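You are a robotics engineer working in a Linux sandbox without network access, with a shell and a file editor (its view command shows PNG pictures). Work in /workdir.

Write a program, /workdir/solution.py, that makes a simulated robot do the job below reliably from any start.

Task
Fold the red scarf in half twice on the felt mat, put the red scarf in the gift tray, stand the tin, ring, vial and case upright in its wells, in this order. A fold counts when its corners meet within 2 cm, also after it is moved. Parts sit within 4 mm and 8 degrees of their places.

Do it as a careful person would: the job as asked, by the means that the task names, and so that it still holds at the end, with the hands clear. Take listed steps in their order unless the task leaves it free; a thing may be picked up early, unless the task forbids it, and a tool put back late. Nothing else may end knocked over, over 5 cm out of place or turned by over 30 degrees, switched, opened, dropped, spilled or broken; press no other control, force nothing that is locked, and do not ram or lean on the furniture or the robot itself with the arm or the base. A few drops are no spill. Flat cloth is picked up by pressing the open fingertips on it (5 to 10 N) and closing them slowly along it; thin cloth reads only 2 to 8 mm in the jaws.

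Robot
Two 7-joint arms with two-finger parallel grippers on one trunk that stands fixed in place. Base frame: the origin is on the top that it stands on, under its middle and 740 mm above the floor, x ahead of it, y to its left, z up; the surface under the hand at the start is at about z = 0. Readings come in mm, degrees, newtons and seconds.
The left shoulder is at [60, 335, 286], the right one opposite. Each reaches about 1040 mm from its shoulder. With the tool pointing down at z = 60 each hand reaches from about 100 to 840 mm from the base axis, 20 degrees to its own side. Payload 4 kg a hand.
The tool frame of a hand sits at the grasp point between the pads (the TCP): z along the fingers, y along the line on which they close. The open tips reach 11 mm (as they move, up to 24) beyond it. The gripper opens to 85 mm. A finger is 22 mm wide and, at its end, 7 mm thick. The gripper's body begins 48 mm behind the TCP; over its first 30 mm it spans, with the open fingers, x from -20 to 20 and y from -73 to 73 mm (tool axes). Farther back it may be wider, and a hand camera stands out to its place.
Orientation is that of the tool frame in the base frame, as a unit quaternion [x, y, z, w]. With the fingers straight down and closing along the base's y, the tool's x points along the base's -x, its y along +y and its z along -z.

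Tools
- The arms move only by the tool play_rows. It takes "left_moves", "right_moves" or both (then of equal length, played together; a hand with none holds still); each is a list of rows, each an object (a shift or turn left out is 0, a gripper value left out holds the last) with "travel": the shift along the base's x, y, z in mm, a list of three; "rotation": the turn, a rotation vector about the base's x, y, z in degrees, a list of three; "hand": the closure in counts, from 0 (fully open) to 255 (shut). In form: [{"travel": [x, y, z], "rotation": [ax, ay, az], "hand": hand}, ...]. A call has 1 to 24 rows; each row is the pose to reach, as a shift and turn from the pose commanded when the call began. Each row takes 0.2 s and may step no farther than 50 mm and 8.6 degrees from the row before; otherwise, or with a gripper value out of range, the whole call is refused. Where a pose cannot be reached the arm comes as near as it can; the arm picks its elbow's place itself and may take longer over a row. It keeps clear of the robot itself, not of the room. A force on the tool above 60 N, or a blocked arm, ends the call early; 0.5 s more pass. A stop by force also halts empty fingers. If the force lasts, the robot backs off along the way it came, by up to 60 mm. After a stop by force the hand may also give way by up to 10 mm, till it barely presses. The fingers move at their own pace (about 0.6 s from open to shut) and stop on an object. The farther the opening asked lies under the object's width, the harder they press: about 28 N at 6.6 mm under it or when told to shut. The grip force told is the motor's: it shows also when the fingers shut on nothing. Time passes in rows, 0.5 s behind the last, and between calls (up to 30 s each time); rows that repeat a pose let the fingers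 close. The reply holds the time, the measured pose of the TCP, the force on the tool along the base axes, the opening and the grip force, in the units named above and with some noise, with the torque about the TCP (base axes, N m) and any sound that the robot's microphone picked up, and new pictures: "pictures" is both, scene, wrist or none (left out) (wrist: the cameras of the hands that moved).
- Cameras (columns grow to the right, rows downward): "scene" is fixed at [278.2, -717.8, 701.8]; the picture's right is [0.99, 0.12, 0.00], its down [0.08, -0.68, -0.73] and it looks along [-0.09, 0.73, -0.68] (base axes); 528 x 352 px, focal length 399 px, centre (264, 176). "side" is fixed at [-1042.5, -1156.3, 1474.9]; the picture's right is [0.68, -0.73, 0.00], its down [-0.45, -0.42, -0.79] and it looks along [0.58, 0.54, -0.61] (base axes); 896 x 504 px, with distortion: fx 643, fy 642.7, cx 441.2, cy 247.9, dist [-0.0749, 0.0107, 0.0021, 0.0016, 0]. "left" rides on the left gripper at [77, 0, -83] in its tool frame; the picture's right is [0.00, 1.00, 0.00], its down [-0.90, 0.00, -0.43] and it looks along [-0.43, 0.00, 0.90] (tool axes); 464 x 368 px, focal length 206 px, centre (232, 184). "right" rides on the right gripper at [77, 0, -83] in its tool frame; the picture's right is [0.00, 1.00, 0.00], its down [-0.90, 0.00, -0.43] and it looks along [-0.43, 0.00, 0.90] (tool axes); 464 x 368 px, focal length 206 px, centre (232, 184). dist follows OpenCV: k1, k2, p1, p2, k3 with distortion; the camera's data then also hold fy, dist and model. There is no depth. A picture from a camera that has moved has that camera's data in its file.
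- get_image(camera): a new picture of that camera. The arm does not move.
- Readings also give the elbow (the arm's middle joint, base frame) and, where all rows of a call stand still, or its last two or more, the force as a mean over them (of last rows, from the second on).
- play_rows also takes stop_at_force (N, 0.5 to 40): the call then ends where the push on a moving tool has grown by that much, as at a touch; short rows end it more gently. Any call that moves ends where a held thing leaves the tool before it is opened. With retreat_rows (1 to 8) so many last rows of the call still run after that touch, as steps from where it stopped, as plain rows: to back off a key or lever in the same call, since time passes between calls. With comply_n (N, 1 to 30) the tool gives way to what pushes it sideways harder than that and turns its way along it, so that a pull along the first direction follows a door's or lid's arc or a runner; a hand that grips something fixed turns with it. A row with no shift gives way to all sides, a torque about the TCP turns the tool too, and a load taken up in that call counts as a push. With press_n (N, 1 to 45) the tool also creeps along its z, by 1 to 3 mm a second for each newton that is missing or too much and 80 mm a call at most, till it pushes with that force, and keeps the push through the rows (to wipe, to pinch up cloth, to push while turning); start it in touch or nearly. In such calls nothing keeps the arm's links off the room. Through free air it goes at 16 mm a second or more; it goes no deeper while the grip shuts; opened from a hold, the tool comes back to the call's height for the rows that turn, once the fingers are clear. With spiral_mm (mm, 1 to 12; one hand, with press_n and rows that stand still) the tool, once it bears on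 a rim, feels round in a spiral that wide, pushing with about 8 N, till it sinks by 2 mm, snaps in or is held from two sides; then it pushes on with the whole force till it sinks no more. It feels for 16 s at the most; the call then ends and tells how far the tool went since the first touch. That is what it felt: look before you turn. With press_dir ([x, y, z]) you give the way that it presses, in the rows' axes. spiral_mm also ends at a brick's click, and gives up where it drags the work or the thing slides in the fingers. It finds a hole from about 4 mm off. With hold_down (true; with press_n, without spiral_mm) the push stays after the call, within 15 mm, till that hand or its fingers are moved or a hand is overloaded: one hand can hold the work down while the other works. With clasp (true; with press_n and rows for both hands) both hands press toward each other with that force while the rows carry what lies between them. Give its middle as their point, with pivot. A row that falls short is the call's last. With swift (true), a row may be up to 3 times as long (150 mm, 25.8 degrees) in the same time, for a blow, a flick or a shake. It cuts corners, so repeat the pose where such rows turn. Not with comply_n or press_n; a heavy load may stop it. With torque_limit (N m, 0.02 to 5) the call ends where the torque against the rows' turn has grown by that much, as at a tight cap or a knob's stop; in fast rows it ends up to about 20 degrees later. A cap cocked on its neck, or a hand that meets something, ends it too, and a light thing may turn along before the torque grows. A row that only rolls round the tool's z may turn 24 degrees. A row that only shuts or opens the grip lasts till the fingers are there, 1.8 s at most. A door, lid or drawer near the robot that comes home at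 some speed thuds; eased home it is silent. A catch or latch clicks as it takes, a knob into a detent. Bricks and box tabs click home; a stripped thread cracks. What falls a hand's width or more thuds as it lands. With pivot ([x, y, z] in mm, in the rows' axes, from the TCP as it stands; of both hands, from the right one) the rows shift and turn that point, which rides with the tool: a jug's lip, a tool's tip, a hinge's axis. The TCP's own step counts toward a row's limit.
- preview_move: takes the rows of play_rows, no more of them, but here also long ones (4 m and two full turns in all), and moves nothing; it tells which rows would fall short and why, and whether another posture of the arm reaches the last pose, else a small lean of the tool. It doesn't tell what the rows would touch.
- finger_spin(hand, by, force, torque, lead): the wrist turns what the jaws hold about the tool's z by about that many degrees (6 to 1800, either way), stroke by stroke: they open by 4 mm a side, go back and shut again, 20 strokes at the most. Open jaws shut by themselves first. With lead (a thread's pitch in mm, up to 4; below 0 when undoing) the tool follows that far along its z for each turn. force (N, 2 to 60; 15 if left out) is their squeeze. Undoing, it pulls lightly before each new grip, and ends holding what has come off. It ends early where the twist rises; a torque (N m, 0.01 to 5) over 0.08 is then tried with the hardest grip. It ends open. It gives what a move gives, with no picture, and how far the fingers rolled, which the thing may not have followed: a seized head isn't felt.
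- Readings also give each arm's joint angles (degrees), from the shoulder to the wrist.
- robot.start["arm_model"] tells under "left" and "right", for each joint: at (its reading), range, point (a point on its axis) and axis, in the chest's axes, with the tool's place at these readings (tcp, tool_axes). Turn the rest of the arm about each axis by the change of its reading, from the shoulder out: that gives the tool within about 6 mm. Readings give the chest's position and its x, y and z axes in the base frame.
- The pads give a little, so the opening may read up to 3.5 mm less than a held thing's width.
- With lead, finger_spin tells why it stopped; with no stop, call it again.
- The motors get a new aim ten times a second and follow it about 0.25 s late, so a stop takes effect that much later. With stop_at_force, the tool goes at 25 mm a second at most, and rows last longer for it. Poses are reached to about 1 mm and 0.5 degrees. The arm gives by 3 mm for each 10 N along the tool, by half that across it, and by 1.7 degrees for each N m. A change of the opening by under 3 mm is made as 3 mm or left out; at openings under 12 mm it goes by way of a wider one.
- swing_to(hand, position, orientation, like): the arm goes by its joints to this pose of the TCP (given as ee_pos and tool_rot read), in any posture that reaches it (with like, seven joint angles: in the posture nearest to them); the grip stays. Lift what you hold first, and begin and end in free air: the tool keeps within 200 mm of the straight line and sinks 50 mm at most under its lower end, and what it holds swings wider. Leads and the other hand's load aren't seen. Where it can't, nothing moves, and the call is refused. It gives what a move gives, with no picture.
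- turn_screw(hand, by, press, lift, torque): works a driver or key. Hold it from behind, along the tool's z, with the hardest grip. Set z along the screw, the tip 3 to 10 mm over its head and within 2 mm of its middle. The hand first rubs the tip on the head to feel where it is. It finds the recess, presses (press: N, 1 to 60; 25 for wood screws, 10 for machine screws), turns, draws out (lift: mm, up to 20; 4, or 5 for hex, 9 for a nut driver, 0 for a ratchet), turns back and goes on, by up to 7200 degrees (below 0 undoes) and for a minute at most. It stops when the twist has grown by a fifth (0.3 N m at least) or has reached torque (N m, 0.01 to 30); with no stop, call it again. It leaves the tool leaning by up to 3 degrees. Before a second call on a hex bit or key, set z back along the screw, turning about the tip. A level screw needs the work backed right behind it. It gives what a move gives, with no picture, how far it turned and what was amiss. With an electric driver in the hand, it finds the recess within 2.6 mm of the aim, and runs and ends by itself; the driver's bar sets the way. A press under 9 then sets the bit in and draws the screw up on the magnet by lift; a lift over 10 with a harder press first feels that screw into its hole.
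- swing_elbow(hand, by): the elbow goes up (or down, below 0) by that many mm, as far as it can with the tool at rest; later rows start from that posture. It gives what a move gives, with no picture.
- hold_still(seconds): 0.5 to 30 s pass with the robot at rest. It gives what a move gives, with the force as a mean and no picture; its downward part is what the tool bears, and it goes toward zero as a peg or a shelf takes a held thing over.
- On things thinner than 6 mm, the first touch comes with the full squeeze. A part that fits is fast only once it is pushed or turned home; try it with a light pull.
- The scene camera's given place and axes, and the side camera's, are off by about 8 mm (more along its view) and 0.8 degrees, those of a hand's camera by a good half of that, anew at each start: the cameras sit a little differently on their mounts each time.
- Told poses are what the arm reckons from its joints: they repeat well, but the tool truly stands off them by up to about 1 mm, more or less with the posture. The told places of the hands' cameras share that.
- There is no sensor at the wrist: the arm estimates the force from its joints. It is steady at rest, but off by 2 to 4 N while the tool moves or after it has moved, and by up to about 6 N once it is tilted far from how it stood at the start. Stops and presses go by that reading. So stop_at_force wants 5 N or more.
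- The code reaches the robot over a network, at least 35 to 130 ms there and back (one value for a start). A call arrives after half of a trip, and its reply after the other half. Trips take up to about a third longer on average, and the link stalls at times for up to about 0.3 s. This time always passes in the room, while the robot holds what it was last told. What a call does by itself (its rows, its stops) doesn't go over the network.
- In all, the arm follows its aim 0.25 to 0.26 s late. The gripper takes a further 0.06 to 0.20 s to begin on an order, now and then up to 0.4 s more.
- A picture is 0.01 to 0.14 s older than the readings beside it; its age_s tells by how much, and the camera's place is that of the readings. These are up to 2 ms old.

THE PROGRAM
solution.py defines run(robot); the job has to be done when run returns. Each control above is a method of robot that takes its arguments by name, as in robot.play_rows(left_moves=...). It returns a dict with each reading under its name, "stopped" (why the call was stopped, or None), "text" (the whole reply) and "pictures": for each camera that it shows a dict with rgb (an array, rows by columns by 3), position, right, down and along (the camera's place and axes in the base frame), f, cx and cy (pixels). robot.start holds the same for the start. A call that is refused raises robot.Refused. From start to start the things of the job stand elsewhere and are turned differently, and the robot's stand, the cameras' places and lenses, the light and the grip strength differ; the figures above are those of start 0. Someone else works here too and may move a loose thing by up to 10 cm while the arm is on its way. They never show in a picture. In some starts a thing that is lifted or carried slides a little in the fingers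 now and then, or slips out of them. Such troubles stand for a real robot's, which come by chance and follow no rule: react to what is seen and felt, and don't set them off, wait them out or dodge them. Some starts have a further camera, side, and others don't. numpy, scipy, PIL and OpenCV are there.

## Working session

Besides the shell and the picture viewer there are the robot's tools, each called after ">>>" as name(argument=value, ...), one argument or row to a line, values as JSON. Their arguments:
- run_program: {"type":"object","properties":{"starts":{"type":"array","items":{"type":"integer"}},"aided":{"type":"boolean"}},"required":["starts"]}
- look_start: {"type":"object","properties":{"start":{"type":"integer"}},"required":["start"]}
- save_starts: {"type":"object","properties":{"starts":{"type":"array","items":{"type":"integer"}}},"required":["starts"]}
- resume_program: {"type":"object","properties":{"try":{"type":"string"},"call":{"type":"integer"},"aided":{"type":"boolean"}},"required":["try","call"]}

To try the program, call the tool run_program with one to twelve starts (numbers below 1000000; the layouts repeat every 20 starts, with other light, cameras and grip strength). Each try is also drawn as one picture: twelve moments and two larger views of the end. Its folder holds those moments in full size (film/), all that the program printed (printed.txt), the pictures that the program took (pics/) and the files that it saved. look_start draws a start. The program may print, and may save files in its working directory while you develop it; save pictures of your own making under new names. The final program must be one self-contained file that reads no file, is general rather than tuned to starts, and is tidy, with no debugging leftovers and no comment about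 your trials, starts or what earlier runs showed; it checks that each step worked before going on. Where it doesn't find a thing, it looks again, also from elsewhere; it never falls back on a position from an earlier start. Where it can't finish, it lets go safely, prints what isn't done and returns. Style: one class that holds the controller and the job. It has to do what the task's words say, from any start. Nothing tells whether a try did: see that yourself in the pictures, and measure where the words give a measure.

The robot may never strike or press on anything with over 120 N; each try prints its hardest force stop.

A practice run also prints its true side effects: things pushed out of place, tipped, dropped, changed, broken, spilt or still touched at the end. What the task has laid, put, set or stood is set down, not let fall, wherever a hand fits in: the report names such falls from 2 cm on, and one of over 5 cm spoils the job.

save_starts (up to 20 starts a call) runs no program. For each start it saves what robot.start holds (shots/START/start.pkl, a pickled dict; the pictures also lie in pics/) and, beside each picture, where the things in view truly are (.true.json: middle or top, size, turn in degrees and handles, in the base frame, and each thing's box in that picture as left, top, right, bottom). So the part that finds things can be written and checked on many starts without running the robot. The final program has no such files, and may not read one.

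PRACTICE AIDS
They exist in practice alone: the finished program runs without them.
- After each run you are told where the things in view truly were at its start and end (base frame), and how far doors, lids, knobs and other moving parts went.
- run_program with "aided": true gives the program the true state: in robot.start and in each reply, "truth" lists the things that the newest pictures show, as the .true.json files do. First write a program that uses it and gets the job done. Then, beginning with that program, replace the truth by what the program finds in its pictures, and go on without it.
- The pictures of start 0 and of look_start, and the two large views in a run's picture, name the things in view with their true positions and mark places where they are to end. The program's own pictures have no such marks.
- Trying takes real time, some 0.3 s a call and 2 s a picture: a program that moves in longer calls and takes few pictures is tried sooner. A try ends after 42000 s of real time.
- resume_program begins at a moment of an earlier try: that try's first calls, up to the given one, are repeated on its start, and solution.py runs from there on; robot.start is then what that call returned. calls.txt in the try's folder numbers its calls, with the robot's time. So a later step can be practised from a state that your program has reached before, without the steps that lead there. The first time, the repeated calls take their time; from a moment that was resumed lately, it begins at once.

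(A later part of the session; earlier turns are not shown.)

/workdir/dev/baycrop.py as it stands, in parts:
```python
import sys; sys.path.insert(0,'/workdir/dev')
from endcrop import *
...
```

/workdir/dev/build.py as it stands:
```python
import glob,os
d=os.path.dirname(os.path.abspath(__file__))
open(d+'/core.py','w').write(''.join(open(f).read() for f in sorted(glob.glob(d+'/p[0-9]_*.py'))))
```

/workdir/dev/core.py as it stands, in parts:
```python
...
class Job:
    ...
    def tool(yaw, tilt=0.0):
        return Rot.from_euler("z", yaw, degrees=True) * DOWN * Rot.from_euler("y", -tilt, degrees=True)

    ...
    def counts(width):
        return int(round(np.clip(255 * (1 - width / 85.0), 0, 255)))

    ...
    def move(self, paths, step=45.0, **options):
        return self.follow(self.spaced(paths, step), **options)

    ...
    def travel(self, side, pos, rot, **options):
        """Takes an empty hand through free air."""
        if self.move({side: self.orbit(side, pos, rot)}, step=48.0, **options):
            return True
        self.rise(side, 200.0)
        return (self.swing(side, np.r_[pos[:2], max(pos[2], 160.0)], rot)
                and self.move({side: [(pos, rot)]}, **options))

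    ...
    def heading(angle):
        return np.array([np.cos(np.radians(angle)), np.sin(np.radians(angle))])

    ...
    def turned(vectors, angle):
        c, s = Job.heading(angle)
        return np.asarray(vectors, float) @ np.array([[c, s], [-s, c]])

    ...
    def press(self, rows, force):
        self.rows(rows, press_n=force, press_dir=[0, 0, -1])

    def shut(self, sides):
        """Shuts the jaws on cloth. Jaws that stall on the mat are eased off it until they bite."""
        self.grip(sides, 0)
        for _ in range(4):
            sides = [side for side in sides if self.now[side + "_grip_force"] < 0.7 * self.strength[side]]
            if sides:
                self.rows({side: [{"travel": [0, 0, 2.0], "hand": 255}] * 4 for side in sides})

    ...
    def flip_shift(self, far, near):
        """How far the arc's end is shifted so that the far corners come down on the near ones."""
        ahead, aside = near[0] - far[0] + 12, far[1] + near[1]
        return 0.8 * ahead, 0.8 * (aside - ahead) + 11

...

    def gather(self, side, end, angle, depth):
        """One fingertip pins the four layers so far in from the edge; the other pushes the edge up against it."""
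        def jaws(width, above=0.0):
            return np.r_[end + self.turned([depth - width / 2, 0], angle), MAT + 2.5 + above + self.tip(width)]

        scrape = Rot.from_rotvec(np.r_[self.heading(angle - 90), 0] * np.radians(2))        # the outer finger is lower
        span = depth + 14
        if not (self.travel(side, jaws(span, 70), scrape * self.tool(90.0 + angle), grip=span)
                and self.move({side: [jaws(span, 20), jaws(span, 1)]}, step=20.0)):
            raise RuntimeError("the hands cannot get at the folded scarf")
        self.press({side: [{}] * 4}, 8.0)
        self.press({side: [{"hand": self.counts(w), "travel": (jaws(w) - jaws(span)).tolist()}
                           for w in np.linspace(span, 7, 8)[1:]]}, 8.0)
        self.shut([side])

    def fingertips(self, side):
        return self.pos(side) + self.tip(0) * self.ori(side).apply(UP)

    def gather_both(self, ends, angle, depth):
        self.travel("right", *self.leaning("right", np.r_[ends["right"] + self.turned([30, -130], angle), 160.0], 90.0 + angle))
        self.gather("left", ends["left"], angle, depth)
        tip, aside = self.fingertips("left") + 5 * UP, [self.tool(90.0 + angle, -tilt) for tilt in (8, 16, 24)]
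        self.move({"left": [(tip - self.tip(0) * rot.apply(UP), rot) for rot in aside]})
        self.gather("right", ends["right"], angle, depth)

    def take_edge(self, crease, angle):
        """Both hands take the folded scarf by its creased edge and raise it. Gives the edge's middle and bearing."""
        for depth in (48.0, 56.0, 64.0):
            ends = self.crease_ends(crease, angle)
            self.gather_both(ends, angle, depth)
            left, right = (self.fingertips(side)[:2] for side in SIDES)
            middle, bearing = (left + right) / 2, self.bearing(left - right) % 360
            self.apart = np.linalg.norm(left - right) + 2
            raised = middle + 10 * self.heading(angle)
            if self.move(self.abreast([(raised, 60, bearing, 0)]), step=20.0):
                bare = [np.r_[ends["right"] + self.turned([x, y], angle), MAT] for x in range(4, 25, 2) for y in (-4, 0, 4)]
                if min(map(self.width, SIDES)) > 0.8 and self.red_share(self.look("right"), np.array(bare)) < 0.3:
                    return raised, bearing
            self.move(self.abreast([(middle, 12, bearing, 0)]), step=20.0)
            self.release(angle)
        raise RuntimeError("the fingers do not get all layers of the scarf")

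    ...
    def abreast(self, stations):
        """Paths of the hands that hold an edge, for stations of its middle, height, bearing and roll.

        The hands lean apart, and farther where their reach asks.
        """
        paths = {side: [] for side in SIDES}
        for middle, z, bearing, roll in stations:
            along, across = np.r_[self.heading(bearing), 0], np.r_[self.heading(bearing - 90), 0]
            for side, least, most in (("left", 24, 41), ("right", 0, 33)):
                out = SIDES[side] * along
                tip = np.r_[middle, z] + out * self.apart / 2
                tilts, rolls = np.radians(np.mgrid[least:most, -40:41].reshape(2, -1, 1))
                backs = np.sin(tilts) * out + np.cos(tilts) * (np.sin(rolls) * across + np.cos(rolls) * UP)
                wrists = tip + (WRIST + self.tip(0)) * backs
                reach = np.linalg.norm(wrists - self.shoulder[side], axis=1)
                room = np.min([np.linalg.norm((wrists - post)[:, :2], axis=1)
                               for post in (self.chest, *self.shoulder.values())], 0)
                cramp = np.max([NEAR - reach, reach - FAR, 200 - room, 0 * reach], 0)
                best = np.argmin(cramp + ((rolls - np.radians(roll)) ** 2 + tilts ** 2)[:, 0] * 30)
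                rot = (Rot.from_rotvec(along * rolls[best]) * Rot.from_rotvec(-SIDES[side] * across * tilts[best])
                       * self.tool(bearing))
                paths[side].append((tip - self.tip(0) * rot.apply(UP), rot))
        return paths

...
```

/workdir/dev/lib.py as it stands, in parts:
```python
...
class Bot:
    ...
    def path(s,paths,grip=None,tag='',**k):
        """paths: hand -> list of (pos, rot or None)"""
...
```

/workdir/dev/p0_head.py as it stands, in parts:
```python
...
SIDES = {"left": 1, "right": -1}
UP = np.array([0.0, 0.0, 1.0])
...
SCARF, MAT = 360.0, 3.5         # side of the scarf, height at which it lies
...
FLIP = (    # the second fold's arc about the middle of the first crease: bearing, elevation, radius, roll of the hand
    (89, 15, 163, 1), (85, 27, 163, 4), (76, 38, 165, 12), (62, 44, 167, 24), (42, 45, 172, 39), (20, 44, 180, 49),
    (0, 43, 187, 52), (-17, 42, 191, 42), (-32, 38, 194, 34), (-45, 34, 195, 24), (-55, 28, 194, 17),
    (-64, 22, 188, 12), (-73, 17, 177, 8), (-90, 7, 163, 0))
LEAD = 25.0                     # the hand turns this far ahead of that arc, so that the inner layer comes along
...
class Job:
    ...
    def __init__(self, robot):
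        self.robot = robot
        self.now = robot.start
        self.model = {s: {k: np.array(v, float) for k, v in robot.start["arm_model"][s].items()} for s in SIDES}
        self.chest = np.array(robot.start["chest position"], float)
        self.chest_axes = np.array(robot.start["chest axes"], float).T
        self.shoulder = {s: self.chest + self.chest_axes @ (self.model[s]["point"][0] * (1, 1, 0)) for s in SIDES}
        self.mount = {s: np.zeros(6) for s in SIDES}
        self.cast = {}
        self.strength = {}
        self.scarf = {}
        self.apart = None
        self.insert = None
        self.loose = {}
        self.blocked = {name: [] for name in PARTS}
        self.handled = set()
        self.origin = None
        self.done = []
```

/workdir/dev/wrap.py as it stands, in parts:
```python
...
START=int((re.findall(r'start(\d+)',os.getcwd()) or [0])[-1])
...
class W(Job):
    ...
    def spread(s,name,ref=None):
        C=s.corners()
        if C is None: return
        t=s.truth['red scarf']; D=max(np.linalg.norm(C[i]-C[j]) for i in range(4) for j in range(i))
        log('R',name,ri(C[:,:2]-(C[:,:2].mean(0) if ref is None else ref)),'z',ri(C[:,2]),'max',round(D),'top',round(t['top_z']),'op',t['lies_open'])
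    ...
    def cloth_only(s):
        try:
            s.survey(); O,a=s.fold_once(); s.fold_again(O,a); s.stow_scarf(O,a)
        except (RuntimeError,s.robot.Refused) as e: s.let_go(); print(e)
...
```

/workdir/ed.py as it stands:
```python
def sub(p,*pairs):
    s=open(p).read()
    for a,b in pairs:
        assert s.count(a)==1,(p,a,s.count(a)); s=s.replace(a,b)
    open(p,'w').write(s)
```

```bash
cd /workdir && python3 - <<'E'
import sys; sys.path.insert(0,'/workdir'); sys.path.insert(0,'/workdir/dev')
from ed import sub
p='dev/p3_cloth.py'; s=open(p).read()
a=s.index('    def gather('); b=s.index('    def fingertips(')
s=s[:a]+'''    def gather(self, ends, angle, depth):
        """At each end, one fingertip pins the layers so far in from the edge and the other pushes the edge up to it."""
        def jaws(side, width, above=0.0):
            tip = np.r_[ends[side] + self.turned([depth - width / 2, 0], angle), MAT + 2.5 + above + APART[side] / 6]
            return tip - self.tip(width) * turn[side].apply(UP)

        scrape = Rot.from_rotvec(np.r_[self.heading(angle - 90), 0] * np.radians(2))        # the outer finger is lower
        turn = {side: scrape * self.tool(90.0 + angle, -SIDES[side] * APART[side]) for side in ends}
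        span = depth + 14
        aside = {side: np.r_[self.turned([0, 40 * SIDES[side]], angle), 0] for side in ends}
        if not (all(self.travel(side, jaws(side, span, 100) + aside[side], turn[side], grip=span) for side in ends)
                and self.move({side: [jaws(side, span, z) for z in (50, 20, 1)] for side in ends}, step=20.0)):
            raise RuntimeError("the hands cannot get at the scarf's crease")
        self.press({side: [{}] * 4 for side in ends}, 8.0)
        self.press({side: [{"hand": self.counts(w), "travel": (jaws(side, w) - jaws(side, span)).tolist()}
                           for w in np.linspace(span, 7, 8)[1:]] for side in ends}, 8.0)
        self.shut(list(ends))

'''+s[b:]
a=s.index('    def gather_both('); b=s.index('    def take_edge(')
s=s[:a]+s[b:]
open(p,'w').write(s)
sub(p,('self.gather_both(ends, angle, depth)','self.gather(ends, angle, depth)'),
 ('''for side, least, most in (("left", 24, 41), ("right", 0, 33)):''','''for side, most in (("left", 41), ("right", 33)):'''),
 ('np.mgrid[least:most,','np.mgrid[APART[side]:most,'),
 ('self.apart = np','self.spread_by = np'),('self.apart / 2','self.spread_by / 2'),
 ('0.8 * (aside - ahead) + 11','0.8 * (aside - ahead)'))
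sub(p,('self.spread_by = np','self.held = np'),('self.spread_by / 2','self.held / 2'))
sub('dev/p0_head.py',('self.apart = None','self.held = None'),
 ('LAY = ( ','APART = {"left": 19, "right": 0}        # least lean away from each other of hands that hold one edge\nLAY = ( '),
 ('(-64, 22, 188, 12), (-73, 17, 177, 8), (-90, 7, 163, 0))','(-64, 22, 188, 12), (-73, 17, 177, 8), (-90, 7, 152, 0))'))
E
python3 dev/build.py; cat > solution.py <<'E'
import sys; sys.path.insert(0,'/workdir/dev')
from wrap import *
import core
if START%2: core.FLIP=core.FLIP[:-1]+((-90,7,163,0),)
class X(W):
    def flip_shift(s,*a): return np.add(super().flip_shift(*a),(0,6*(START%2)))
    def gather(s,*a):
        super().gather(*a); s.spread('shut')
def run(robot): X(robot).cloth_only()
E
python3 -c "import solution"
```

```text
(no output)
```

>>> run_program(
  starts=[266,267,268,271,272,273,275,276,278,279,282,289],
  aided=true,
)

```text
start 266: the program ran to its end; ended at 152 s after 74 calls; force stops 0; side effects: none; picture: runs/216_start266/film.png
truly, at the start (base frame, mm): red scarf middle [400.0, -47.0, 3.0], its own corners [[220.0, 133.0, 3.0], [220.0, -227.0, 3.0], [580.0, -227.0, 3.0], [580.0, 133.0, 3.0]], 100% lying open; felt mat top [460.0, -27.0, 3.0], turned 90.0 degrees; gift tray top [292.0, -438.0, 4.0], turned 90.0 degrees; hair pin tin middle [269.0, -767.0, 13.0], turned 86.0 degrees; wooden scarf ring middle [412.0, -722.0, 13.0], turned 141.0 degrees; glitter vial middle [91.0, -730.0, 21.0], turned -140.0 degrees; brooch case middle [123.0, -661.0, 15.0], turned 90.0 degrees; bare hair stick middle [232.0, -847.0, 22.0], turned -90.0 degrees; bare hair stick middle [232.0, -885.0, 22.0], turned -90.0 degrees; stick rest middle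 [210.0, -885.0, 11.0], turned -90.0 degrees; bare hair stick middle [232.0, -923.0, 22.0], turned -90.0 degrees; spacer bead middle [160.0, -1030.0, 8.0], turned -90.0 degrees; pearl bead middle [210.0, -1030.0, 11.0], turned -90.0 degrees; pearl bead middle [260.0, -1030.0, 11.0], turned -90.0 degrees
truly, at the end (base frame, mm): red scarf middle [291.0, -410.0, 19.0], its own corners [[366.0, -508.0, 4.0], [350.0, -364.0, 27.0], [340.0, -363.0, 19.0], [366.0, -496.0, 4.0]], 21% lying open; felt mat top [460.0, -27.0, 3.0], turned 90.0 degrees; gift tray top [292.0, -438.0, 4.0], turned 90.0 degrees; hair pin tin middle [269.0, -767.0, 13.0], turned 86.0 degrees; wooden scarf ring middle [412.0, -722.0, 13.0], turned 141.0 degrees; glitter vial middle [91.0, -730.0, 21.0], turned -140.0 degrees; brooch case middle [123.0, -661.0, 15.0], turned 90.0 degrees; gift tray middle [292.0, -478.0, 15.0], turned -90.0 degrees; small wicker basket middle [496.0, -487.0, 20.0], turned -90.0 degrees; folded teal t-shirt middle [345.0, 368.0, 31.0], turned -89.0 degrees; folded teal t-shirt middle [355.0, 372.0, 10.0], turned -91.0 degrees
the scarf does not lie inside the tray's bay

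start 267: the program ran to its end; ended at 156 s after 73 calls; force stops 0; side effects: none; picture: runs/216_start267/film.png
truly, at the start (base frame, mm): red scarf middle [400.0, 353.0, 3.0], its own corners [[220.0, 533.0, 3.0], [220.0, 173.0, 3.0], [580.0, 173.0, 3.0], [580.0, 533.0, 3.0]], 100% lying open; felt mat top [460.0, 373.0, 3.0], turned 90.0 degrees; gift tray top [292.0, -37.0, 4.0], turned 90.0 degrees; hair pin tin middle [210.0, -329.0, 13.0], turned -32.0 degrees; wooden scarf ring middle [321.0, -326.0, 13.0], turned -25.0 degrees; glitter vial middle [134.0, -225.0, 21.0], turned 160.0 degrees; brooch case middle [548.0, -322.0, 15.0], turned -35.0 degrees; small wicker basket middle [529.0, -102.0, 20.0], turned -93.0 degrees; gift tray middle [292.0, -77.0, 15.0], turned -90.0 degrees; bare hair stick middle [232.0, -446.0, 22.0], turned -90.0 degrees; bare hair stick middle [232.0, -484.0, 22.0], turned -90.0 degrees
truly, at the end (base frame, mm): red scarf middle [293.0, -31.0, 10.0], its own corners [[376.0, -118.0, 9.0], [374.0, -110.0, 4.0], [361.0, -126.0, 4.0], [364.0, -112.0, 8.0]], 21% lying open; felt mat top [460.0, 373.0, 3.0], turned 90.0 degrees; gift tray top [292.0, -37.0, 4.0], turned 90.0 degrees; hair pin tin middle [210.0, -329.0, 13.0], turned -32.0 degrees; wooden scarf ring middle [321.0, -326.0, 13.0], turned -25.0 degrees; glitter vial middle [134.0, -225.0, 21.0], turned 160.0 degrees; brooch case middle [548.0, -322.0, 15.0], turned -35.0 degrees; gift tray middle [292.0, -77.0, 15.0], turned -90.0 degrees; small wicker basket middle [529.0, -102.0, 20.0], turned -93.0 degrees; folded teal t-shirt middle [345.0, 768.0, 31.0], turned -89.0 degrees; folded teal t-shirt middle [355.0, 772.0, 10.0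], turned -91.0 degrees

start 268: the program ran to its end; ended at 173 s after 74 calls; force stops 0; side effects: none; picture: runs/216_start268/film.png
truly, at the start (base frame, mm): red scarf middle [400.0, 353.0, 3.0], its own corners [[220.0, 533.0, 3.0], [220.0, 173.0, 3.0], [580.0, 173.0, 3.0], [580.0, 533.0, 3.0]], 100% lying open; felt mat top [460.0, 373.0, 3.0], turned 90.0 degrees; gift tray top [292.0, -37.0, 4.0], turned 90.0 degrees; hair pin tin middle [267.0, -333.0, 13.0], turned -120.0 degrees; wooden scarf ring middle [85.0, -215.0, 13.0], turned -64.0 degrees; glitter vial middle [419.0, -371.0, 21.0], turned 118.0 degrees; brooch case middle [506.0, -316.0, 15.0], turned 105.0 degrees; small wicker basket middle [502.0, -87.0, 20.0], turned -92.0 degrees; gift tray middle [292.0, -77.0, 15.0], turned -90.0 degrees; bare hair stick middle [232.0, -446.0, 22.0], turned -90.0 degrees; bare hair stick middle [232.0, -484.0, 22.0], turned -90.0 degrees; stick rest middle [210.0, -485.0, 11.0], turned -90.0 degrees; bare hair stick middle [232.0, -522.0, 22.0], turned -90.0 degrees; hair stick pattern card middle [619.0, -645.0, 133.0], turned -90.0 degrees
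truly, at the end (base frame, mm): red scarf middle [289.0, -29.0, 9.0], its own corners [[369.0, -119.0, 13.0], [374.0, -106.0, 9.0], [371.0, -113.0, 8.0], [365.0, -116.0, 10.0]], 20% lying open; felt mat top [460.0, 373.0, 3.0], turned 90.0 degrees; gift tray top [292.0, -37.0, 4.0], turned 90.0 degrees; hair pin tin middle [267.0, -333.0, 13.0], turned -120.0 degrees; wooden scarf ring middle [85.0, -215.0, 13.0], turned -64.0 degrees; glitter vial middle [419.0, -371.0, 21.0], turned 118.0 degrees; brooch case middle [506.0, -316.0, 15.0], turned 105.0 degrees; gift tray middle [292.0, -77.0, 15.0], turned -90.0 degrees; small wicker basket middle [502.0, -87.0, 20.0], turned -92.0 degrees; folded teal t-shirt middle [345.0, 768.0, 31.0], turned -89.0 degrees; folded teal t-shirt middle [355.0, 772.0, 10.0], turned -91.0 degrees

start 271: the program ran to its end; ended at 154 s after 73 calls; force stops 0; side effects: none; picture: runs/216_start271/film.png
truly, at the start (base frame, mm): red scarf middle [400.0, 53.0, 3.0], its own corners [[220.0, 233.0, 3.0], [220.0, -127.0, 3.0], [580.0, -127.0, 3.0], [580.0, 233.0, 3.0]], 100% lying open; felt mat top [460.0, 73.0, 3.0], turned 90.0 degrees; gift tray top [292.0, -337.0, 4.0], turned 90.0 degrees; hair pin tin middle [389.0, -616.0, 13.0], turned -72.0 degrees; wooden scarf ring middle [167.0, -580.0, 13.0], turned 93.0 degrees; glitter vial middle [100.0, -637.0, 21.0], turned 35.0 degrees; brooch case middle [513.0, -626.0, 15.0], turned 39.0 degrees; bare hair stick middle [232.0, -822.0, 22.0], turned -90.0 degrees; bare hair stick middle [232.0, -784.0, 22.0], turned -90.0 degrees; bare hair stick middle [232.0, -746.0, 22.0], turned -90.0 degrees; stick rest middle [210.0, -785.0, 11.0],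 turned -90.0 degrees; spacer bead middle [160.0, -930.0, 8.0], turned -90.0 degrees; pearl bead middle [210.0, -930.0, 11.0], turned -90.0 degrees; pearl bead middle [260.0, -930.0, 11.0], turned -90.0 degrees; bead tray middle [210.0, -1030.0, 5.0], turned -90.0 degrees; small wicker basket middle [522.0, -391.0, 20.0], turned -99.0 degrees
truly, at the end (base frame, mm): red scarf middle [290.0, -332.0, 9.0], its own corners [[367.0, -425.0, 6.0], [362.0, -420.0, 5.0], [359.0, -426.0, 5.0], [357.0, -422.0, 5.0]], 20% lying open; felt mat top [460.0, 73.0, 3.0], turned 90.0 degrees; gift tray top [292.0, -337.0, 4.0], turned 90.0 degrees; hair pin tin middle [389.0, -616.0, 13.0], turned -72.0 degrees; wooden scarf ring middle [167.0, -580.0, 13.0], turned 93.0 degrees; glitter vial middle [100.0, -637.0, 21.0], turned 35.0 degrees; brooch case middle [513.0, -626.0, 15.0], turned 39.0 degrees; gift tray middle [292.0, -377.0, 15.0], turned -90.0 degrees; small wicker basket middle [522.0, -391.0, 20.0], turned -99.0 degrees; folded teal t-shirt middle [345.0, 468.0, 31.0], turned -89.0 degrees; folded teal t-shirt middle [355.0, 472.0, 10.0], turned -91.0 degrees

start 272: the program ran to its end; ended at 161 s after 72 calls; force stops 0; side effects: none; picture: runs/216_start272/film.png
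truly, at the start (base frame, mm): red scarf middle [350.0, 3.0, 3.0], its own corners [[170.0, 183.0, 3.0], [170.0, -177.0, 3.0], [530.0, -177.0, 3.0], [530.0, 183.0, 3.0]], 100% lying open; felt mat top [410.0, 23.0, 3.0], turned 90.0 degrees; gift tray top [242.0, -388.0, 4.0], turned 90.0 degrees; hair pin tin middle [75.0, -614.0, 13.0], turned 163.0 degrees; wooden scarf ring middle [369.0, -690.0, 13.0], turned 30.0 degrees; glitter vial middle [468.0, -695.0, 21.0], turned -77.0 degrees; brooch case middle [290.0, -664.0, 15.0], turned -11.0 degrees; bare hair stick middle [182.0, -797.0, 22.0], turned -90.0 degrees; bare hair stick middle [182.0, -835.0, 22.0], turned -90.0 degrees; stick rest middle [160.0, -835.0, 11.0], turned -90.0 degrees; bare hair stick middle [182.0, -873.0, 22.0], turned -90.0 degrees; gift tray middle [242.0, -428.0, 15.0], turned -90.0 degrees; small wicker basket middle [457.0, -438.0, 20.0], turned -92.0 degrees
truly, at the end (base frame, mm): red scarf middle [232.0, -379.0, 9.0], its own corners [[299.0, -470.0, 27.0], [309.0, -452.0, 19.0], [302.0, -468.0, 4.0], [296.0, -469.0, 19.0]], 20% lying open; felt mat top [410.0, 23.0, 3.0], turned 90.0 degrees; gift tray top [242.0, -388.0, 4.0], turned 90.0 degrees; hair pin tin middle [75.0, -614.0, 13.0], turned 163.0 degrees; wooden scarf ring middle [369.0, -690.0, 13.0], turned 30.0 degrees; glitter vial middle [468.0, -695.0, 21.0], turned -77.0 degrees; brooch case middle [290.0, -664.0, 15.0], turned -11.0 degrees; gift tray middle [242.0, -428.0, 15.0], turned -90.0 degrees; small wicker basket middle [457.0, -438.0, 20.0], turned -92.0 degrees; folded teal t-shirt middle [295.0, 418.0, 31.0], turned -89.0 degrees; folded teal t-shirt middle [305.0, 422.0, 10.0], turned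 -91.0 degrees; teal t-shirt middle [598.0, 502.0, 40.0], its own corners (two of the hem, then the upper outer ends) [[519.0, 497.0, 9.0], [591.0, 506.0, 9.0], [647.0, 403.0, 9.0], [543.0, 579.0, 9.0]], the middle of its top edge [682.0, 479.0, 13.0], 20% lying open; wicker basket middle [595.0, 492.0, 45.0], turned -90.0 degrees

start 273: the program ran to its end; ended at 160 s after 72 calls; force stops 0; side effects: none; picture: runs/216_start273/film.png
truly, at the start (base frame, mm): red scarf middle [400.0, 53.0, 3.0], its own corners [[220.0, 233.0, 3.0], [220.0, -127.0, 3.0], [580.0, -127.0, 3.0], [580.0, 233.0, 3.0]], 100% lying open; felt mat top [460.0, 73.0, 3.0], turned 90.0 degrees; gift tray top [292.0, -338.0, 4.0], turned 90.0 degrees; hair pin tin middle [490.0, -626.0, 13.0], turned -103.0 degrees; wooden scarf ring middle [248.0, -629.0, 13.0], turned 62.0 degrees; glitter vial middle [131.0, -597.0, 21.0], turned -55.0 degrees; brooch case middle [358.0, -616.0, 15.0], turned -176.0 degrees; bare hair stick middle [232.0, -747.0, 22.0], turned -90.0 degrees; bare hair stick middle [232.0, -785.0, 22.0], turned -90.0 degrees; stick rest middle [210.0, -785.0, 11.0], turned -90.0 degrees; bare hair stick middle [232.0, -823.0, 22.0], turned -90.0 degrees; small wicker basket middle [560.0, -394.0, 20.0], turned -97.0 degrees; pearl bead middle [210.0, -930.0, 11.0], turned -90.0 degrees; spacer bead middle [160.0, -930.0, 8.0], turned -90.0 degrees; pearl bead middle [260.0, -930.0, 11.0], turned -90.0 degrees; gift tray middle [292.0, -378.0, 15.0], turned -90.0 degrees
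truly, at the end (base frame, mm): red scarf middle [294.0, -331.0, 10.0], its own corners [[374.0, -422.0, 15.0], [365.0, -413.0, 4.0], [365.0, -422.0, 5.0], [364.0, -421.0, 5.0]], 21% lying open; felt mat top [460.0, 73.0, 3.0], turned 90.0 degrees; gift tray top [292.0, -338.0, 4.0], turned 90.0 degrees; hair pin tin middle [490.0, -626.0, 13.0], turned -103.0 degrees; wooden scarf ring middle [248.0, -629.0, 13.0], turned 62.0 degrees; glitter vial middle [131.0, -597.0, 21.0], turned -55.0 degrees; brooch case middle [358.0, -616.0, 15.0], turned -176.0 degrees; gift tray middle [292.0, -378.0, 15.0], turned -90.0 degrees; small wicker basket middle [560.0, -394.0, 20.0], turned -97.0 degrees; folded teal t-shirt middle [345.0, 468.0, 31.0], turned -89.0 degrees; folded teal t-shirt middle [355.0, 472.0, 10.0], turned -91.0 degrees

start 275: the program ran to its end; ended at 160 s after 72 calls; force stops 0; side effects: none; picture: runs/216_start275/film.png
truly, at the start (base frame, mm): red scarf middle [350.0, 3.0, 3.0], its own corners [[170.0, 183.0, 3.0], [170.0, -177.0, 3.0], [530.0, -177.0, 3.0], [530.0, 183.0, 3.0]], 100% lying open; felt mat top [410.0, 23.0, 3.0], turned 90.0 degrees; gift tray top [242.0, -387.0, 4.0], turned 90.0 degrees; hair pin tin middle [44.0, -629.0, 13.0], turned 74.0 degrees; wooden scarf ring middle [260.0, -647.0, 13.0], turned -21.0 degrees; glitter vial middle [366.0, -710.0, 21.0], turned 144.0 degrees; brooch case middle [429.0, -690.0, 15.0], turned -3.0 degrees; bare hair stick middle [182.0, -796.0, 22.0], turned -90.0 degrees; bare hair stick middle [182.0, -834.0, 22.0], turned -90.0 degrees; stick rest middle [160.0, -835.0, 11.0], turned -90.0 degrees; bare hair stick middle [182.0, -872.0, 22.0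], turned -90.0 degrees; gift tray middle [242.0, -427.0, 15.0], turned -90.0 degrees
truly, at the end (base frame, mm): red scarf middle [238.0, -378.0, 9.0], its own corners [[316.0, -470.0, 7.0], [325.0, -452.0, 5.0], [318.0, -464.0, 5.0], [309.0, -468.0, 5.0]], 21% lying open; felt mat top [410.0, 23.0, 3.0], turned 90.0 degrees; gift tray top [242.0, -387.0, 4.0], turned 90.0 degrees; hair pin tin middle [44.0, -629.0, 13.0], turned 74.0 degrees; wooden scarf ring middle [260.0, -647.0, 13.0], turned -21.0 degrees; glitter vial middle [366.0, -710.0, 21.0], turned 144.0 degrees; brooch case middle [429.0, -690.0, 15.0], turned -3.0 degrees; gift tray middle [242.0, -427.0, 15.0], turned -90.0 degrees; small wicker basket middle [490.0, -452.0, 20.0], turned -93.0 degrees; folded teal t-shirt middle [295.0, 418.0, 31.0], turned -89.0 degrees; folded teal t-shirt middle [305.0, 422.0, 10.0], turned -91.0 degrees; teal t-shirt middle [598.0, 502.0, 40.0], its own corners (two of the hem, then the upper outer ends) [[519.0, 497.0, 9.0], [591.0, 506.0, 9.0], [647.0, 404.0, 9.0], [543.0, 579.0, 9.0]], the middle of its top edge [682.0, 480.0, 13.0], 20% lying open; wicker basket middle [595.0, 493.0, 45.0], turned -90.0 degrees

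start 276: the program ran to its end; ended at 163 s after 79 calls; force stops 0; side effects: none; picture: runs/216_start276/film.png
truly, at the start (base frame, mm): red scarf middle [400.0, 303.0, 3.0], its own corners [[220.0, 483.0, 3.0], [220.0, 123.0, 3.0], [580.0, 123.0, 3.0], [580.0, 483.0, 3.0]], 100% lying open; felt mat top [460.0, 323.0, 3.0], turned 90.0 degrees; gift tray top [292.0, -87.0, 4.0], turned 90.0 degrees; hair pin tin middle [237.0, -346.0, 13.0], turned -85.0 degrees; wooden scarf ring middle [433.0, -378.0, 13.0], turned 1.0 degrees; glitter vial middle [605.0, -348.0, 21.0], turned -138.0 degrees; brooch case middle [329.0, -384.0, 15.0], turned 121.0 degrees; bare hair stick middle [232.0, -496.0, 22.0], turned -90.0 degrees; small wicker basket middle [496.0, -137.0, 20.0], turned -90.0 degrees; bare hair stick middle [232.0, -534.0, 22.0], turned -90.0 degrees; stick rest middle [210.0, -535.0, 11.0], turned -90.0 degrees; gift tray middle [292.0, -127.0, 15.0], turned -90.0 degrees; bare hair stick middle [232.0, -572.0, 22.0], turned -90.0 degrees; hair stick pattern card middle [619.0, -695.0, 133.0], turned -90.0 degrees; pearl bead middle [260.0, -680.0, 11.0], turned -90.0 degrees
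truly, at the end (base frame, mm): red scarf middle [372.0, 181.0, 8.0], its own corners [[463.0, 98.0, 5.0], [454.0, 98.0, 3.0], [449.0, 90.0, 4.0], [458.0, 101.0, 4.0]], 24% lying open; felt mat top [460.0, 323.0, 3.0], turned 90.0 degrees; gift tray top [292.0, -87.0, 4.0], turned 90.0 degrees; hair pin tin middle [237.0, -346.0, 13.0], turned -85.0 degrees; wooden scarf ring middle [433.0, -378.0, 13.0], turned 1.0 degrees; glitter vial middle [605.0, -348.0, 21.0], turned -138.0 degrees; brooch case middle [329.0, -384.0, 15.0], turned 121.0 degrees; gift tray middle [292.0, -127.0, 15.0], turned -90.0 degrees; small wicker basket middle [496.0, -137.0, 20.0], turned -90.0 degrees
the hands cannot get at the scarf's crease

start 278: the program ran to its end; ended at 161 s after 73 calls; force stops 0; side effects: none; picture: runs/216_start278/film.png
truly, at the start (base frame, mm): red scarf middle [350.0, 353.0, 3.0], its own corners [[170.0, 533.0, 3.0], [170.0, 173.0, 3.0], [530.0, 173.0, 3.0], [530.0, 533.0, 3.0]], 100% lying open; felt mat top [410.0, 373.0, 3.0], turned 90.0 degrees; gift tray top [242.0, -38.0, 4.0], turned 90.0 degrees; hair pin tin middle [373.0, -304.0, 13.0], turned -97.0 degrees; wooden scarf ring middle [189.0, -349.0, 13.0], turned 143.0 degrees; glitter vial middle [449.0, -348.0, 21.0], turned 24.0 degrees; brooch case middle [179.0, -275.0, 15.0], turned -66.0 degrees; small wicker basket middle [482.0, -86.0, 20.0], turned -90.0 degrees; gift tray middle [242.0, -78.0, 15.0], turned -90.0 degrees; hair stick pattern card middle [569.0, -645.0, 133.0], turned -90.0 degrees; bare hair stick middle [182.0, -447.0, 22.0], turned -90.0 degrees
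truly, at the end (base frame, mm): red scarf middle [243.0, -32.0, 8.0], its own corners [[317.0, -129.0, 6.0], [325.0, -114.0, 4.0], [313.0, -126.0, 5.0], [312.0, -123.0, 5.0]], 21% lying open; felt mat top [410.0, 373.0, 3.0], turned 90.0 degrees; gift tray top [242.0, -38.0, 4.0], turned 90.0 degrees; hair pin tin middle [373.0, -304.0, 13.0], turned -97.0 degrees; wooden scarf ring middle [189.0, -349.0, 13.0], turned 143.0 degrees; glitter vial middle [449.0, -348.0, 21.0], turned 24.0 degrees; brooch case middle [179.0, -275.0, 15.0], turned -66.0 degrees; gift tray middle [242.0, -78.0, 15.0], turned -90.0 degrees; small wicker basket middle [482.0, -86.0, 20.0], turned -90.0 degrees; folded teal t-shirt middle [295.0, 768.0, 31.0], turned -89.0 degrees; folded teal t-shirt middle [305.0, 772.0, 10.0], turned -91.0 degrees

start 279: the program ran to its end; ended at 157 s after 72 calls; force stops 0; side effects: none; picture: runs/216_start279/film.png
truly, at the start (base frame, mm): red scarf middle [350.0, 3.0, 3.0], its own corners [[170.0, 183.0, 3.0], [170.0, -177.0, 3.0], [530.0, -177.0, 3.0], [530.0, 183.0, 3.0]], 100% lying open; felt mat top [410.0, 23.0, 3.0], turned 90.0 degrees; gift tray top [242.0, -388.0, 4.0], turned 90.0 degrees; hair pin tin middle [191.0, -637.0, 13.0], turned 131.0 degrees; wooden scarf ring middle [418.0, -670.0, 13.0], turned 155.0 degrees; glitter vial middle [38.0, -626.0, 21.0], turned -22.0 degrees; brooch case middle [319.0, -651.0, 15.0], turned -34.0 degrees; bare hair stick middle [182.0, -797.0, 22.0], turned -90.0 degrees; bare hair stick middle [182.0, -835.0, 22.0], turned -90.0 degrees; stick rest middle [160.0, -835.0, 11.0], turned -90.0 degrees; bare hair stick middle [182.0, -873.0, 22.0], turned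 -90.0 degrees; gift tray middle [242.0, -428.0, 15.0], turned -90.0 degrees; pearl bead middle [160.0, -980.0, 11.0], turned -90.0 degrees; pearl bead middle [210.0, -980.0, 11.0], turned -90.0 degrees; spacer bead middle [110.0, -980.0, 8.0], turned -90.0 degrees
truly, at the end (base frame, mm): red scarf middle [235.0, -381.0, 9.0], its own corners [[312.0, -472.0, 20.0], [311.0, -462.0, 4.0], [307.0, -470.0, 5.0], [306.0, -472.0, 15.0]], 20% lying open; felt mat top [410.0, 23.0, 3.0], turned 90.0 degrees; gift tray top [242.0, -388.0, 4.0], turned 90.0 degrees; hair pin tin middle [191.0, -637.0, 13.0], turned 131.0 degrees; wooden scarf ring middle [418.0, -670.0, 13.0], turned 155.0 degrees; glitter vial middle [38.0, -626.0, 21.0], turned -22.0 degrees; brooch case middle [319.0, -651.0, 15.0], turned -34.0 degrees; gift tray middle [242.0, -428.0, 15.0], turned -90.0 degrees; small wicker basket middle [488.0, -452.0, 20.0], turned -83.0 degrees; folded teal t-shirt middle [295.0, 418.0, 31.0], turned -89.0 degrees; folded teal t-shirt middle [305.0, 422.0, 10.0], turned -91.0 degrees; teal t-shirt middle [598.0, 502.0, 40.0], its own corners (two of the hem, then the upper outer ends) [[519.0, 497.0, 9.0], [591.0, 506.0, 9.0], [647.0, 403.0, 9.0], [543.0, 579.0, 9.0]], the middle of its top edge [682.0, 479.0, 13.0], 20% lying open; wicker basket middle [595.0, 492.0, 45.0], turned -90.0 degrees

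start 282: the program ran to its end; ended at 157 s after 72 calls; force stops 0; side effects: none; picture: runs/216_start282/film.png
truly, at the start (base frame, mm): red scarf middle [400.0, 153.0, 3.0], its own corners [[220.0, 333.0, 3.0], [220.0, -27.0, 3.0], [580.0, -27.0, 3.0], [580.0, 333.0, 3.0]], 100% lying open; felt mat top [460.0, 173.0, 3.0], turned 90.0 degrees; gift tray top [292.0, -238.0, 4.0], turned 90.0 degrees; hair pin tin middle [545.0, -533.0, 13.0], turned -57.0 degrees; wooden scarf ring middle [162.0, -542.0, 13.0], turned -142.0 degrees; glitter vial middle [369.0, -502.0, 21.0], turned 82.0 degrees; brooch case middle [301.0, -531.0, 15.0], turned -171.0 degrees; gift tray middle [292.0, -278.0, 15.0], turned -90.0 degrees; bare hair stick middle [232.0, -647.0, 22.0], turned -90.0 degrees; bare hair stick middle [232.0, -685.0, 22.0], turned -90.0 degrees; small wicker basket middle [531.0, -291.0, 20.0], turned -88.0 degrees; bare hair stick middle [232.0, -723.0, 22.0], turned -90.0 degrees; stick rest middle [210.0, -685.0, 11.0], turned -90.0 degrees; hair stick pattern card middle [619.0, -845.0, 133.0], turned -90.0 degrees; pearl bead middle [260.0, -830.0, 11.0], turned -90.0 degrees; pearl bead middle [210.0, -830.0, 11.0], turned -90.0 degrees
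truly, at the end (base frame, mm): red scarf middle [288.0, -231.0, 10.0], its own corners [[361.0, -328.0, 6.0], [369.0, -312.0, 5.0], [354.0, -327.0, 4.0], [357.0, -319.0, 5.0]], 21% lying open; felt mat top [460.0, 173.0, 3.0], turned 90.0 degrees; gift tray top [292.0, -238.0, 4.0], turned 90.0 degrees; hair pin tin middle [545.0, -533.0, 13.0], turned -57.0 degrees; wooden scarf ring middle [162.0, -542.0, 13.0], turned -142.0 degrees; glitter vial middle [369.0, -502.0, 21.0], turned 82.0 degrees; brooch case middle [301.0, -531.0, 15.0], turned -171.0 degrees; gift tray middle [292.0, -278.0, 15.0], turned -90.0 degrees; small wicker basket middle [531.0, -291.0, 20.0], turned -88.0 degrees; folded teal t-shirt middle [345.0, 568.0, 31.0], turned -89.0 degrees; folded teal t-shirt middle [355.0, 572.0, 10.0], turned -91.0 degrees

start 289: the program ran to its end; ended at 155 s after 73 calls; force stops 0; side effects: none; picture: runs/216_start289/film.png
truly, at the start (base frame, mm): red scarf middle [350.0, -97.0, 3.0], its own corners [[170.0, 83.0, 3.0], [170.0, -277.0, 3.0], [530.0, -277.0, 3.0], [530.0, 83.0, 3.0]], 100% lying open; felt mat top [410.0, -77.0, 3.0], turned 90.0 degrees; gift tray top [242.0, -487.0, 4.0], turned 90.0 degrees; hair pin tin middle [11.0, -748.0, 13.0], turned 102.0 degrees; wooden scarf ring middle [230.0, -786.0, 13.0], turned 177.0 degrees; glitter vial middle [86.0, -677.0, 21.0], turned -39.0 degrees; brooch case middle [464.0, -746.0, 15.0], turned -91.0 degrees; small wicker basket middle [462.0, -536.0, 20.0], turned -96.0 degrees; gift tray middle [242.0, -527.0, 15.0], turned -90.0 degrees
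truly, at the end (base frame, mm): red scarf middle [236.0, -473.0, 10.0], its own corners [[319.0, -561.0, 8.0], [326.0, -543.0, 5.0], [322.0, -551.0, 5.0], [314.0, -557.0, 5.0]], 21% lying open; felt mat top [410.0, -77.0, 3.0], turned 90.0 degrees; gift tray top [242.0, -487.0, 4.0], turned 90.0 degrees; hair pin tin middle [11.0, -748.0, 13.0], turned 102.0 degrees; wooden scarf ring middle [230.0, -786.0, 13.0], turned 177.0 degrees; glitter vial middle [86.0, -677.0, 21.0], turned -39.0 degrees; brooch case middle [464.0, -746.0, 15.0], turned -91.0 degrees; gift tray middle [242.0, -527.0, 15.0], turned -90.0 degrees; small wicker basket middle [462.0, -536.0, 20.0], turned -96.0 degrees; folded teal t-shirt middle [295.0, 318.0, 31.0], turned -89.0 degrees; folded teal t-shirt middle [305.0, 322.0, 10.0], turned -91.0 degrees; teal t-shirt middle [598.0, 402.0, 40.0], its own corners (two of the hem, then the upper outer ends) [[519.0, 397.0, 9.0], [591.0, 406.0, 9.0], [647.0, 304.0, 9.0], [543.0, 479.0, 9.0]], the middle of its top edge [682.0, 380.0, 13.0], 20% lying open; wicker basket middle [595.0, 393.0, 45.0], turned -90.0 degrees
```

```bash
cd /workdir; python3 cs.py 216 shut
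```

```text
266 s20 l5.4 r6.5 [160,159,161,163][-3,3][-2,3]
    flip [[-1,-6],[0,4],[2,0],[-1,2]] z4 =11
    shut [[-2,-9],[3,6],[4,2],[-4,0]] z5 =16 bay[-72,74,-74,133] -> [[10,-75],[-6,69],[-16,70],[10,-63]] z27 ==148 FAIL the scarf does not lie inside the tray's bay
267 s28 l5.0 r5.6 [158,159,154,159][-1,4][5,6]
    flip [[4,0],[0,1],[-2,-6],[-2,4]] z6 =10
    shut [[6,0],[-1,2],[-3,-6],[-3,4]] z6 =12 bay[-70,84,-85,94] -> [[7,-2],[5,6],[-8,-10],[-5,4]] z9 ==21
268 s21 l5.8 r5.1 [158,161,160,162][-4,5][1,5]
    flip [[2,-3],[0,4],[-2,-1],[0,1]] z4 =7
    shut [[-2,-6],[3,6],[1,1],[-2,0]] z4 =13 bay[-71,80,-81,101] -> [[-1,-6],[4,8],[1,0],[-5,-2]] z13 ==14
271 s28 l4.5 r6.9 [161,161,160,161][0,4][1,4]
    flip [[2,-5],[0,3],[-1,-2],[0,3]] z4 =8
    shut [[-2,-7],[2,5],[0,0],[-2,2]] z4 =13 bay[-72,83,-85,96] -> [[6,-2],[1,3],[-2,-3],[-4,1]] z6 ==10
272 s17 l6.8 r8.0 [159,142,152,160][-1,6][-10,6]
    flip [[23,-3],[-21,11],[-16,-6],[14,-1]] z15 =46
    shut [[16,-4],[-18,12],[-10,-6],[12,-2]] z32 =44 bay[-73,73,-83,102] -> [[-2,-5],[8,13],[0,-3],[-6,-4]] z27 ==23
273 s27 l3.5 r6.8 [159,151,161,162][-3,0][-10,3]
    flip [[5,-4],[-4,6],[3,2],[-4,-4]] z12 =16
    shut [[6,-2],[-4,6],[0,0],[-3,-4]] z12 =16 bay[-70,87,-84,96] -> [[7,-2],[-2,6],[-2,-2],[-3,-2]] z15 ==17
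275 s30 l6.2 r4.3 [160,161,159,162][-2,5][2,4]
    flip [[2,-3],[1,5],[1,0],[-5,-3]] z5 =10
    shut [[0,-5],[4,8],[1,0],[-6,-4]] z5 =16 bay[-72,83,-80,104] -> [[-1,-6],[8,12],[1,0],[-8,-4]] z7 ==23
276 s18 l5.3 r2.3 r1.6 r9.6 [153,140,140,155][-2,5][0,5]
    flip [[6,0],[-2,2],[-7,-6],[2,4]] z5 =15 -> [[7,1],[-2,1],[-7,-7],[2,4]] z5 ==16 FAIL the hands cannot get at the scarf's crease
278 s18 l6.3 r3.9 [156,160,160,163][-7,7][0,6]
    flip [[0,-6],[0,7],[-1,1],[0,-2]] z5 =13
    shut [[-2,-9],[2,8],[0,2],[0,0]] z4 =18 bay[-66,86,-88,92] -> [[0,-6],[8,9],[-4,-3],[-5,0]] z6 ==17
279 s25 l4.4 r5.4 [159,145,149,159][0,3][-4,4]
    flip [[6,-1],[-2,4],[-2,0],[-4,-4]] z4 =10
    shut [[4,-3],[-1,4],[-1,1],[-1,-3]] z4 =9 bay[-73,71,-84,96] -> [[3,-3],[2,7],[-2,-1],[-3,-3]] z20 ==19
282 s20 l5.9 r5.2 [159,161,162,162][-3,4][-1,5]
    flip [[1,-7],[0,5],[0,0],[0,3]] z4 =12
    shut [[-3,-10],[3,7],[1,1],[-1,2]] z4 =18 bay[-79,82,-87,94] -> [[1,-6],[9,10],[-6,-6],[-3,2]] z6 ==21
289 s29 l6.1 r7.3 [159,161,161,162][-3,3][0,3]
    flip [[0,-5],[2,6],[3,3],[-5,-5]] z4 =13
    shut [[-2,-7],[4,8],[3,4],[-6,-5]] z5 =16 bay[-78,82,-75,111] -> [[-1,-8],[6,10],[2,2],[-6,-4]] z8 ==20
median [ 1.9 -5.6  4.8  8.5 -2.1 -2.4 -4.5 -2.  19.5] spreads [10, 14, 16, 17, 17, 19, 20, 21, 21, 23, 23, 148]
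```

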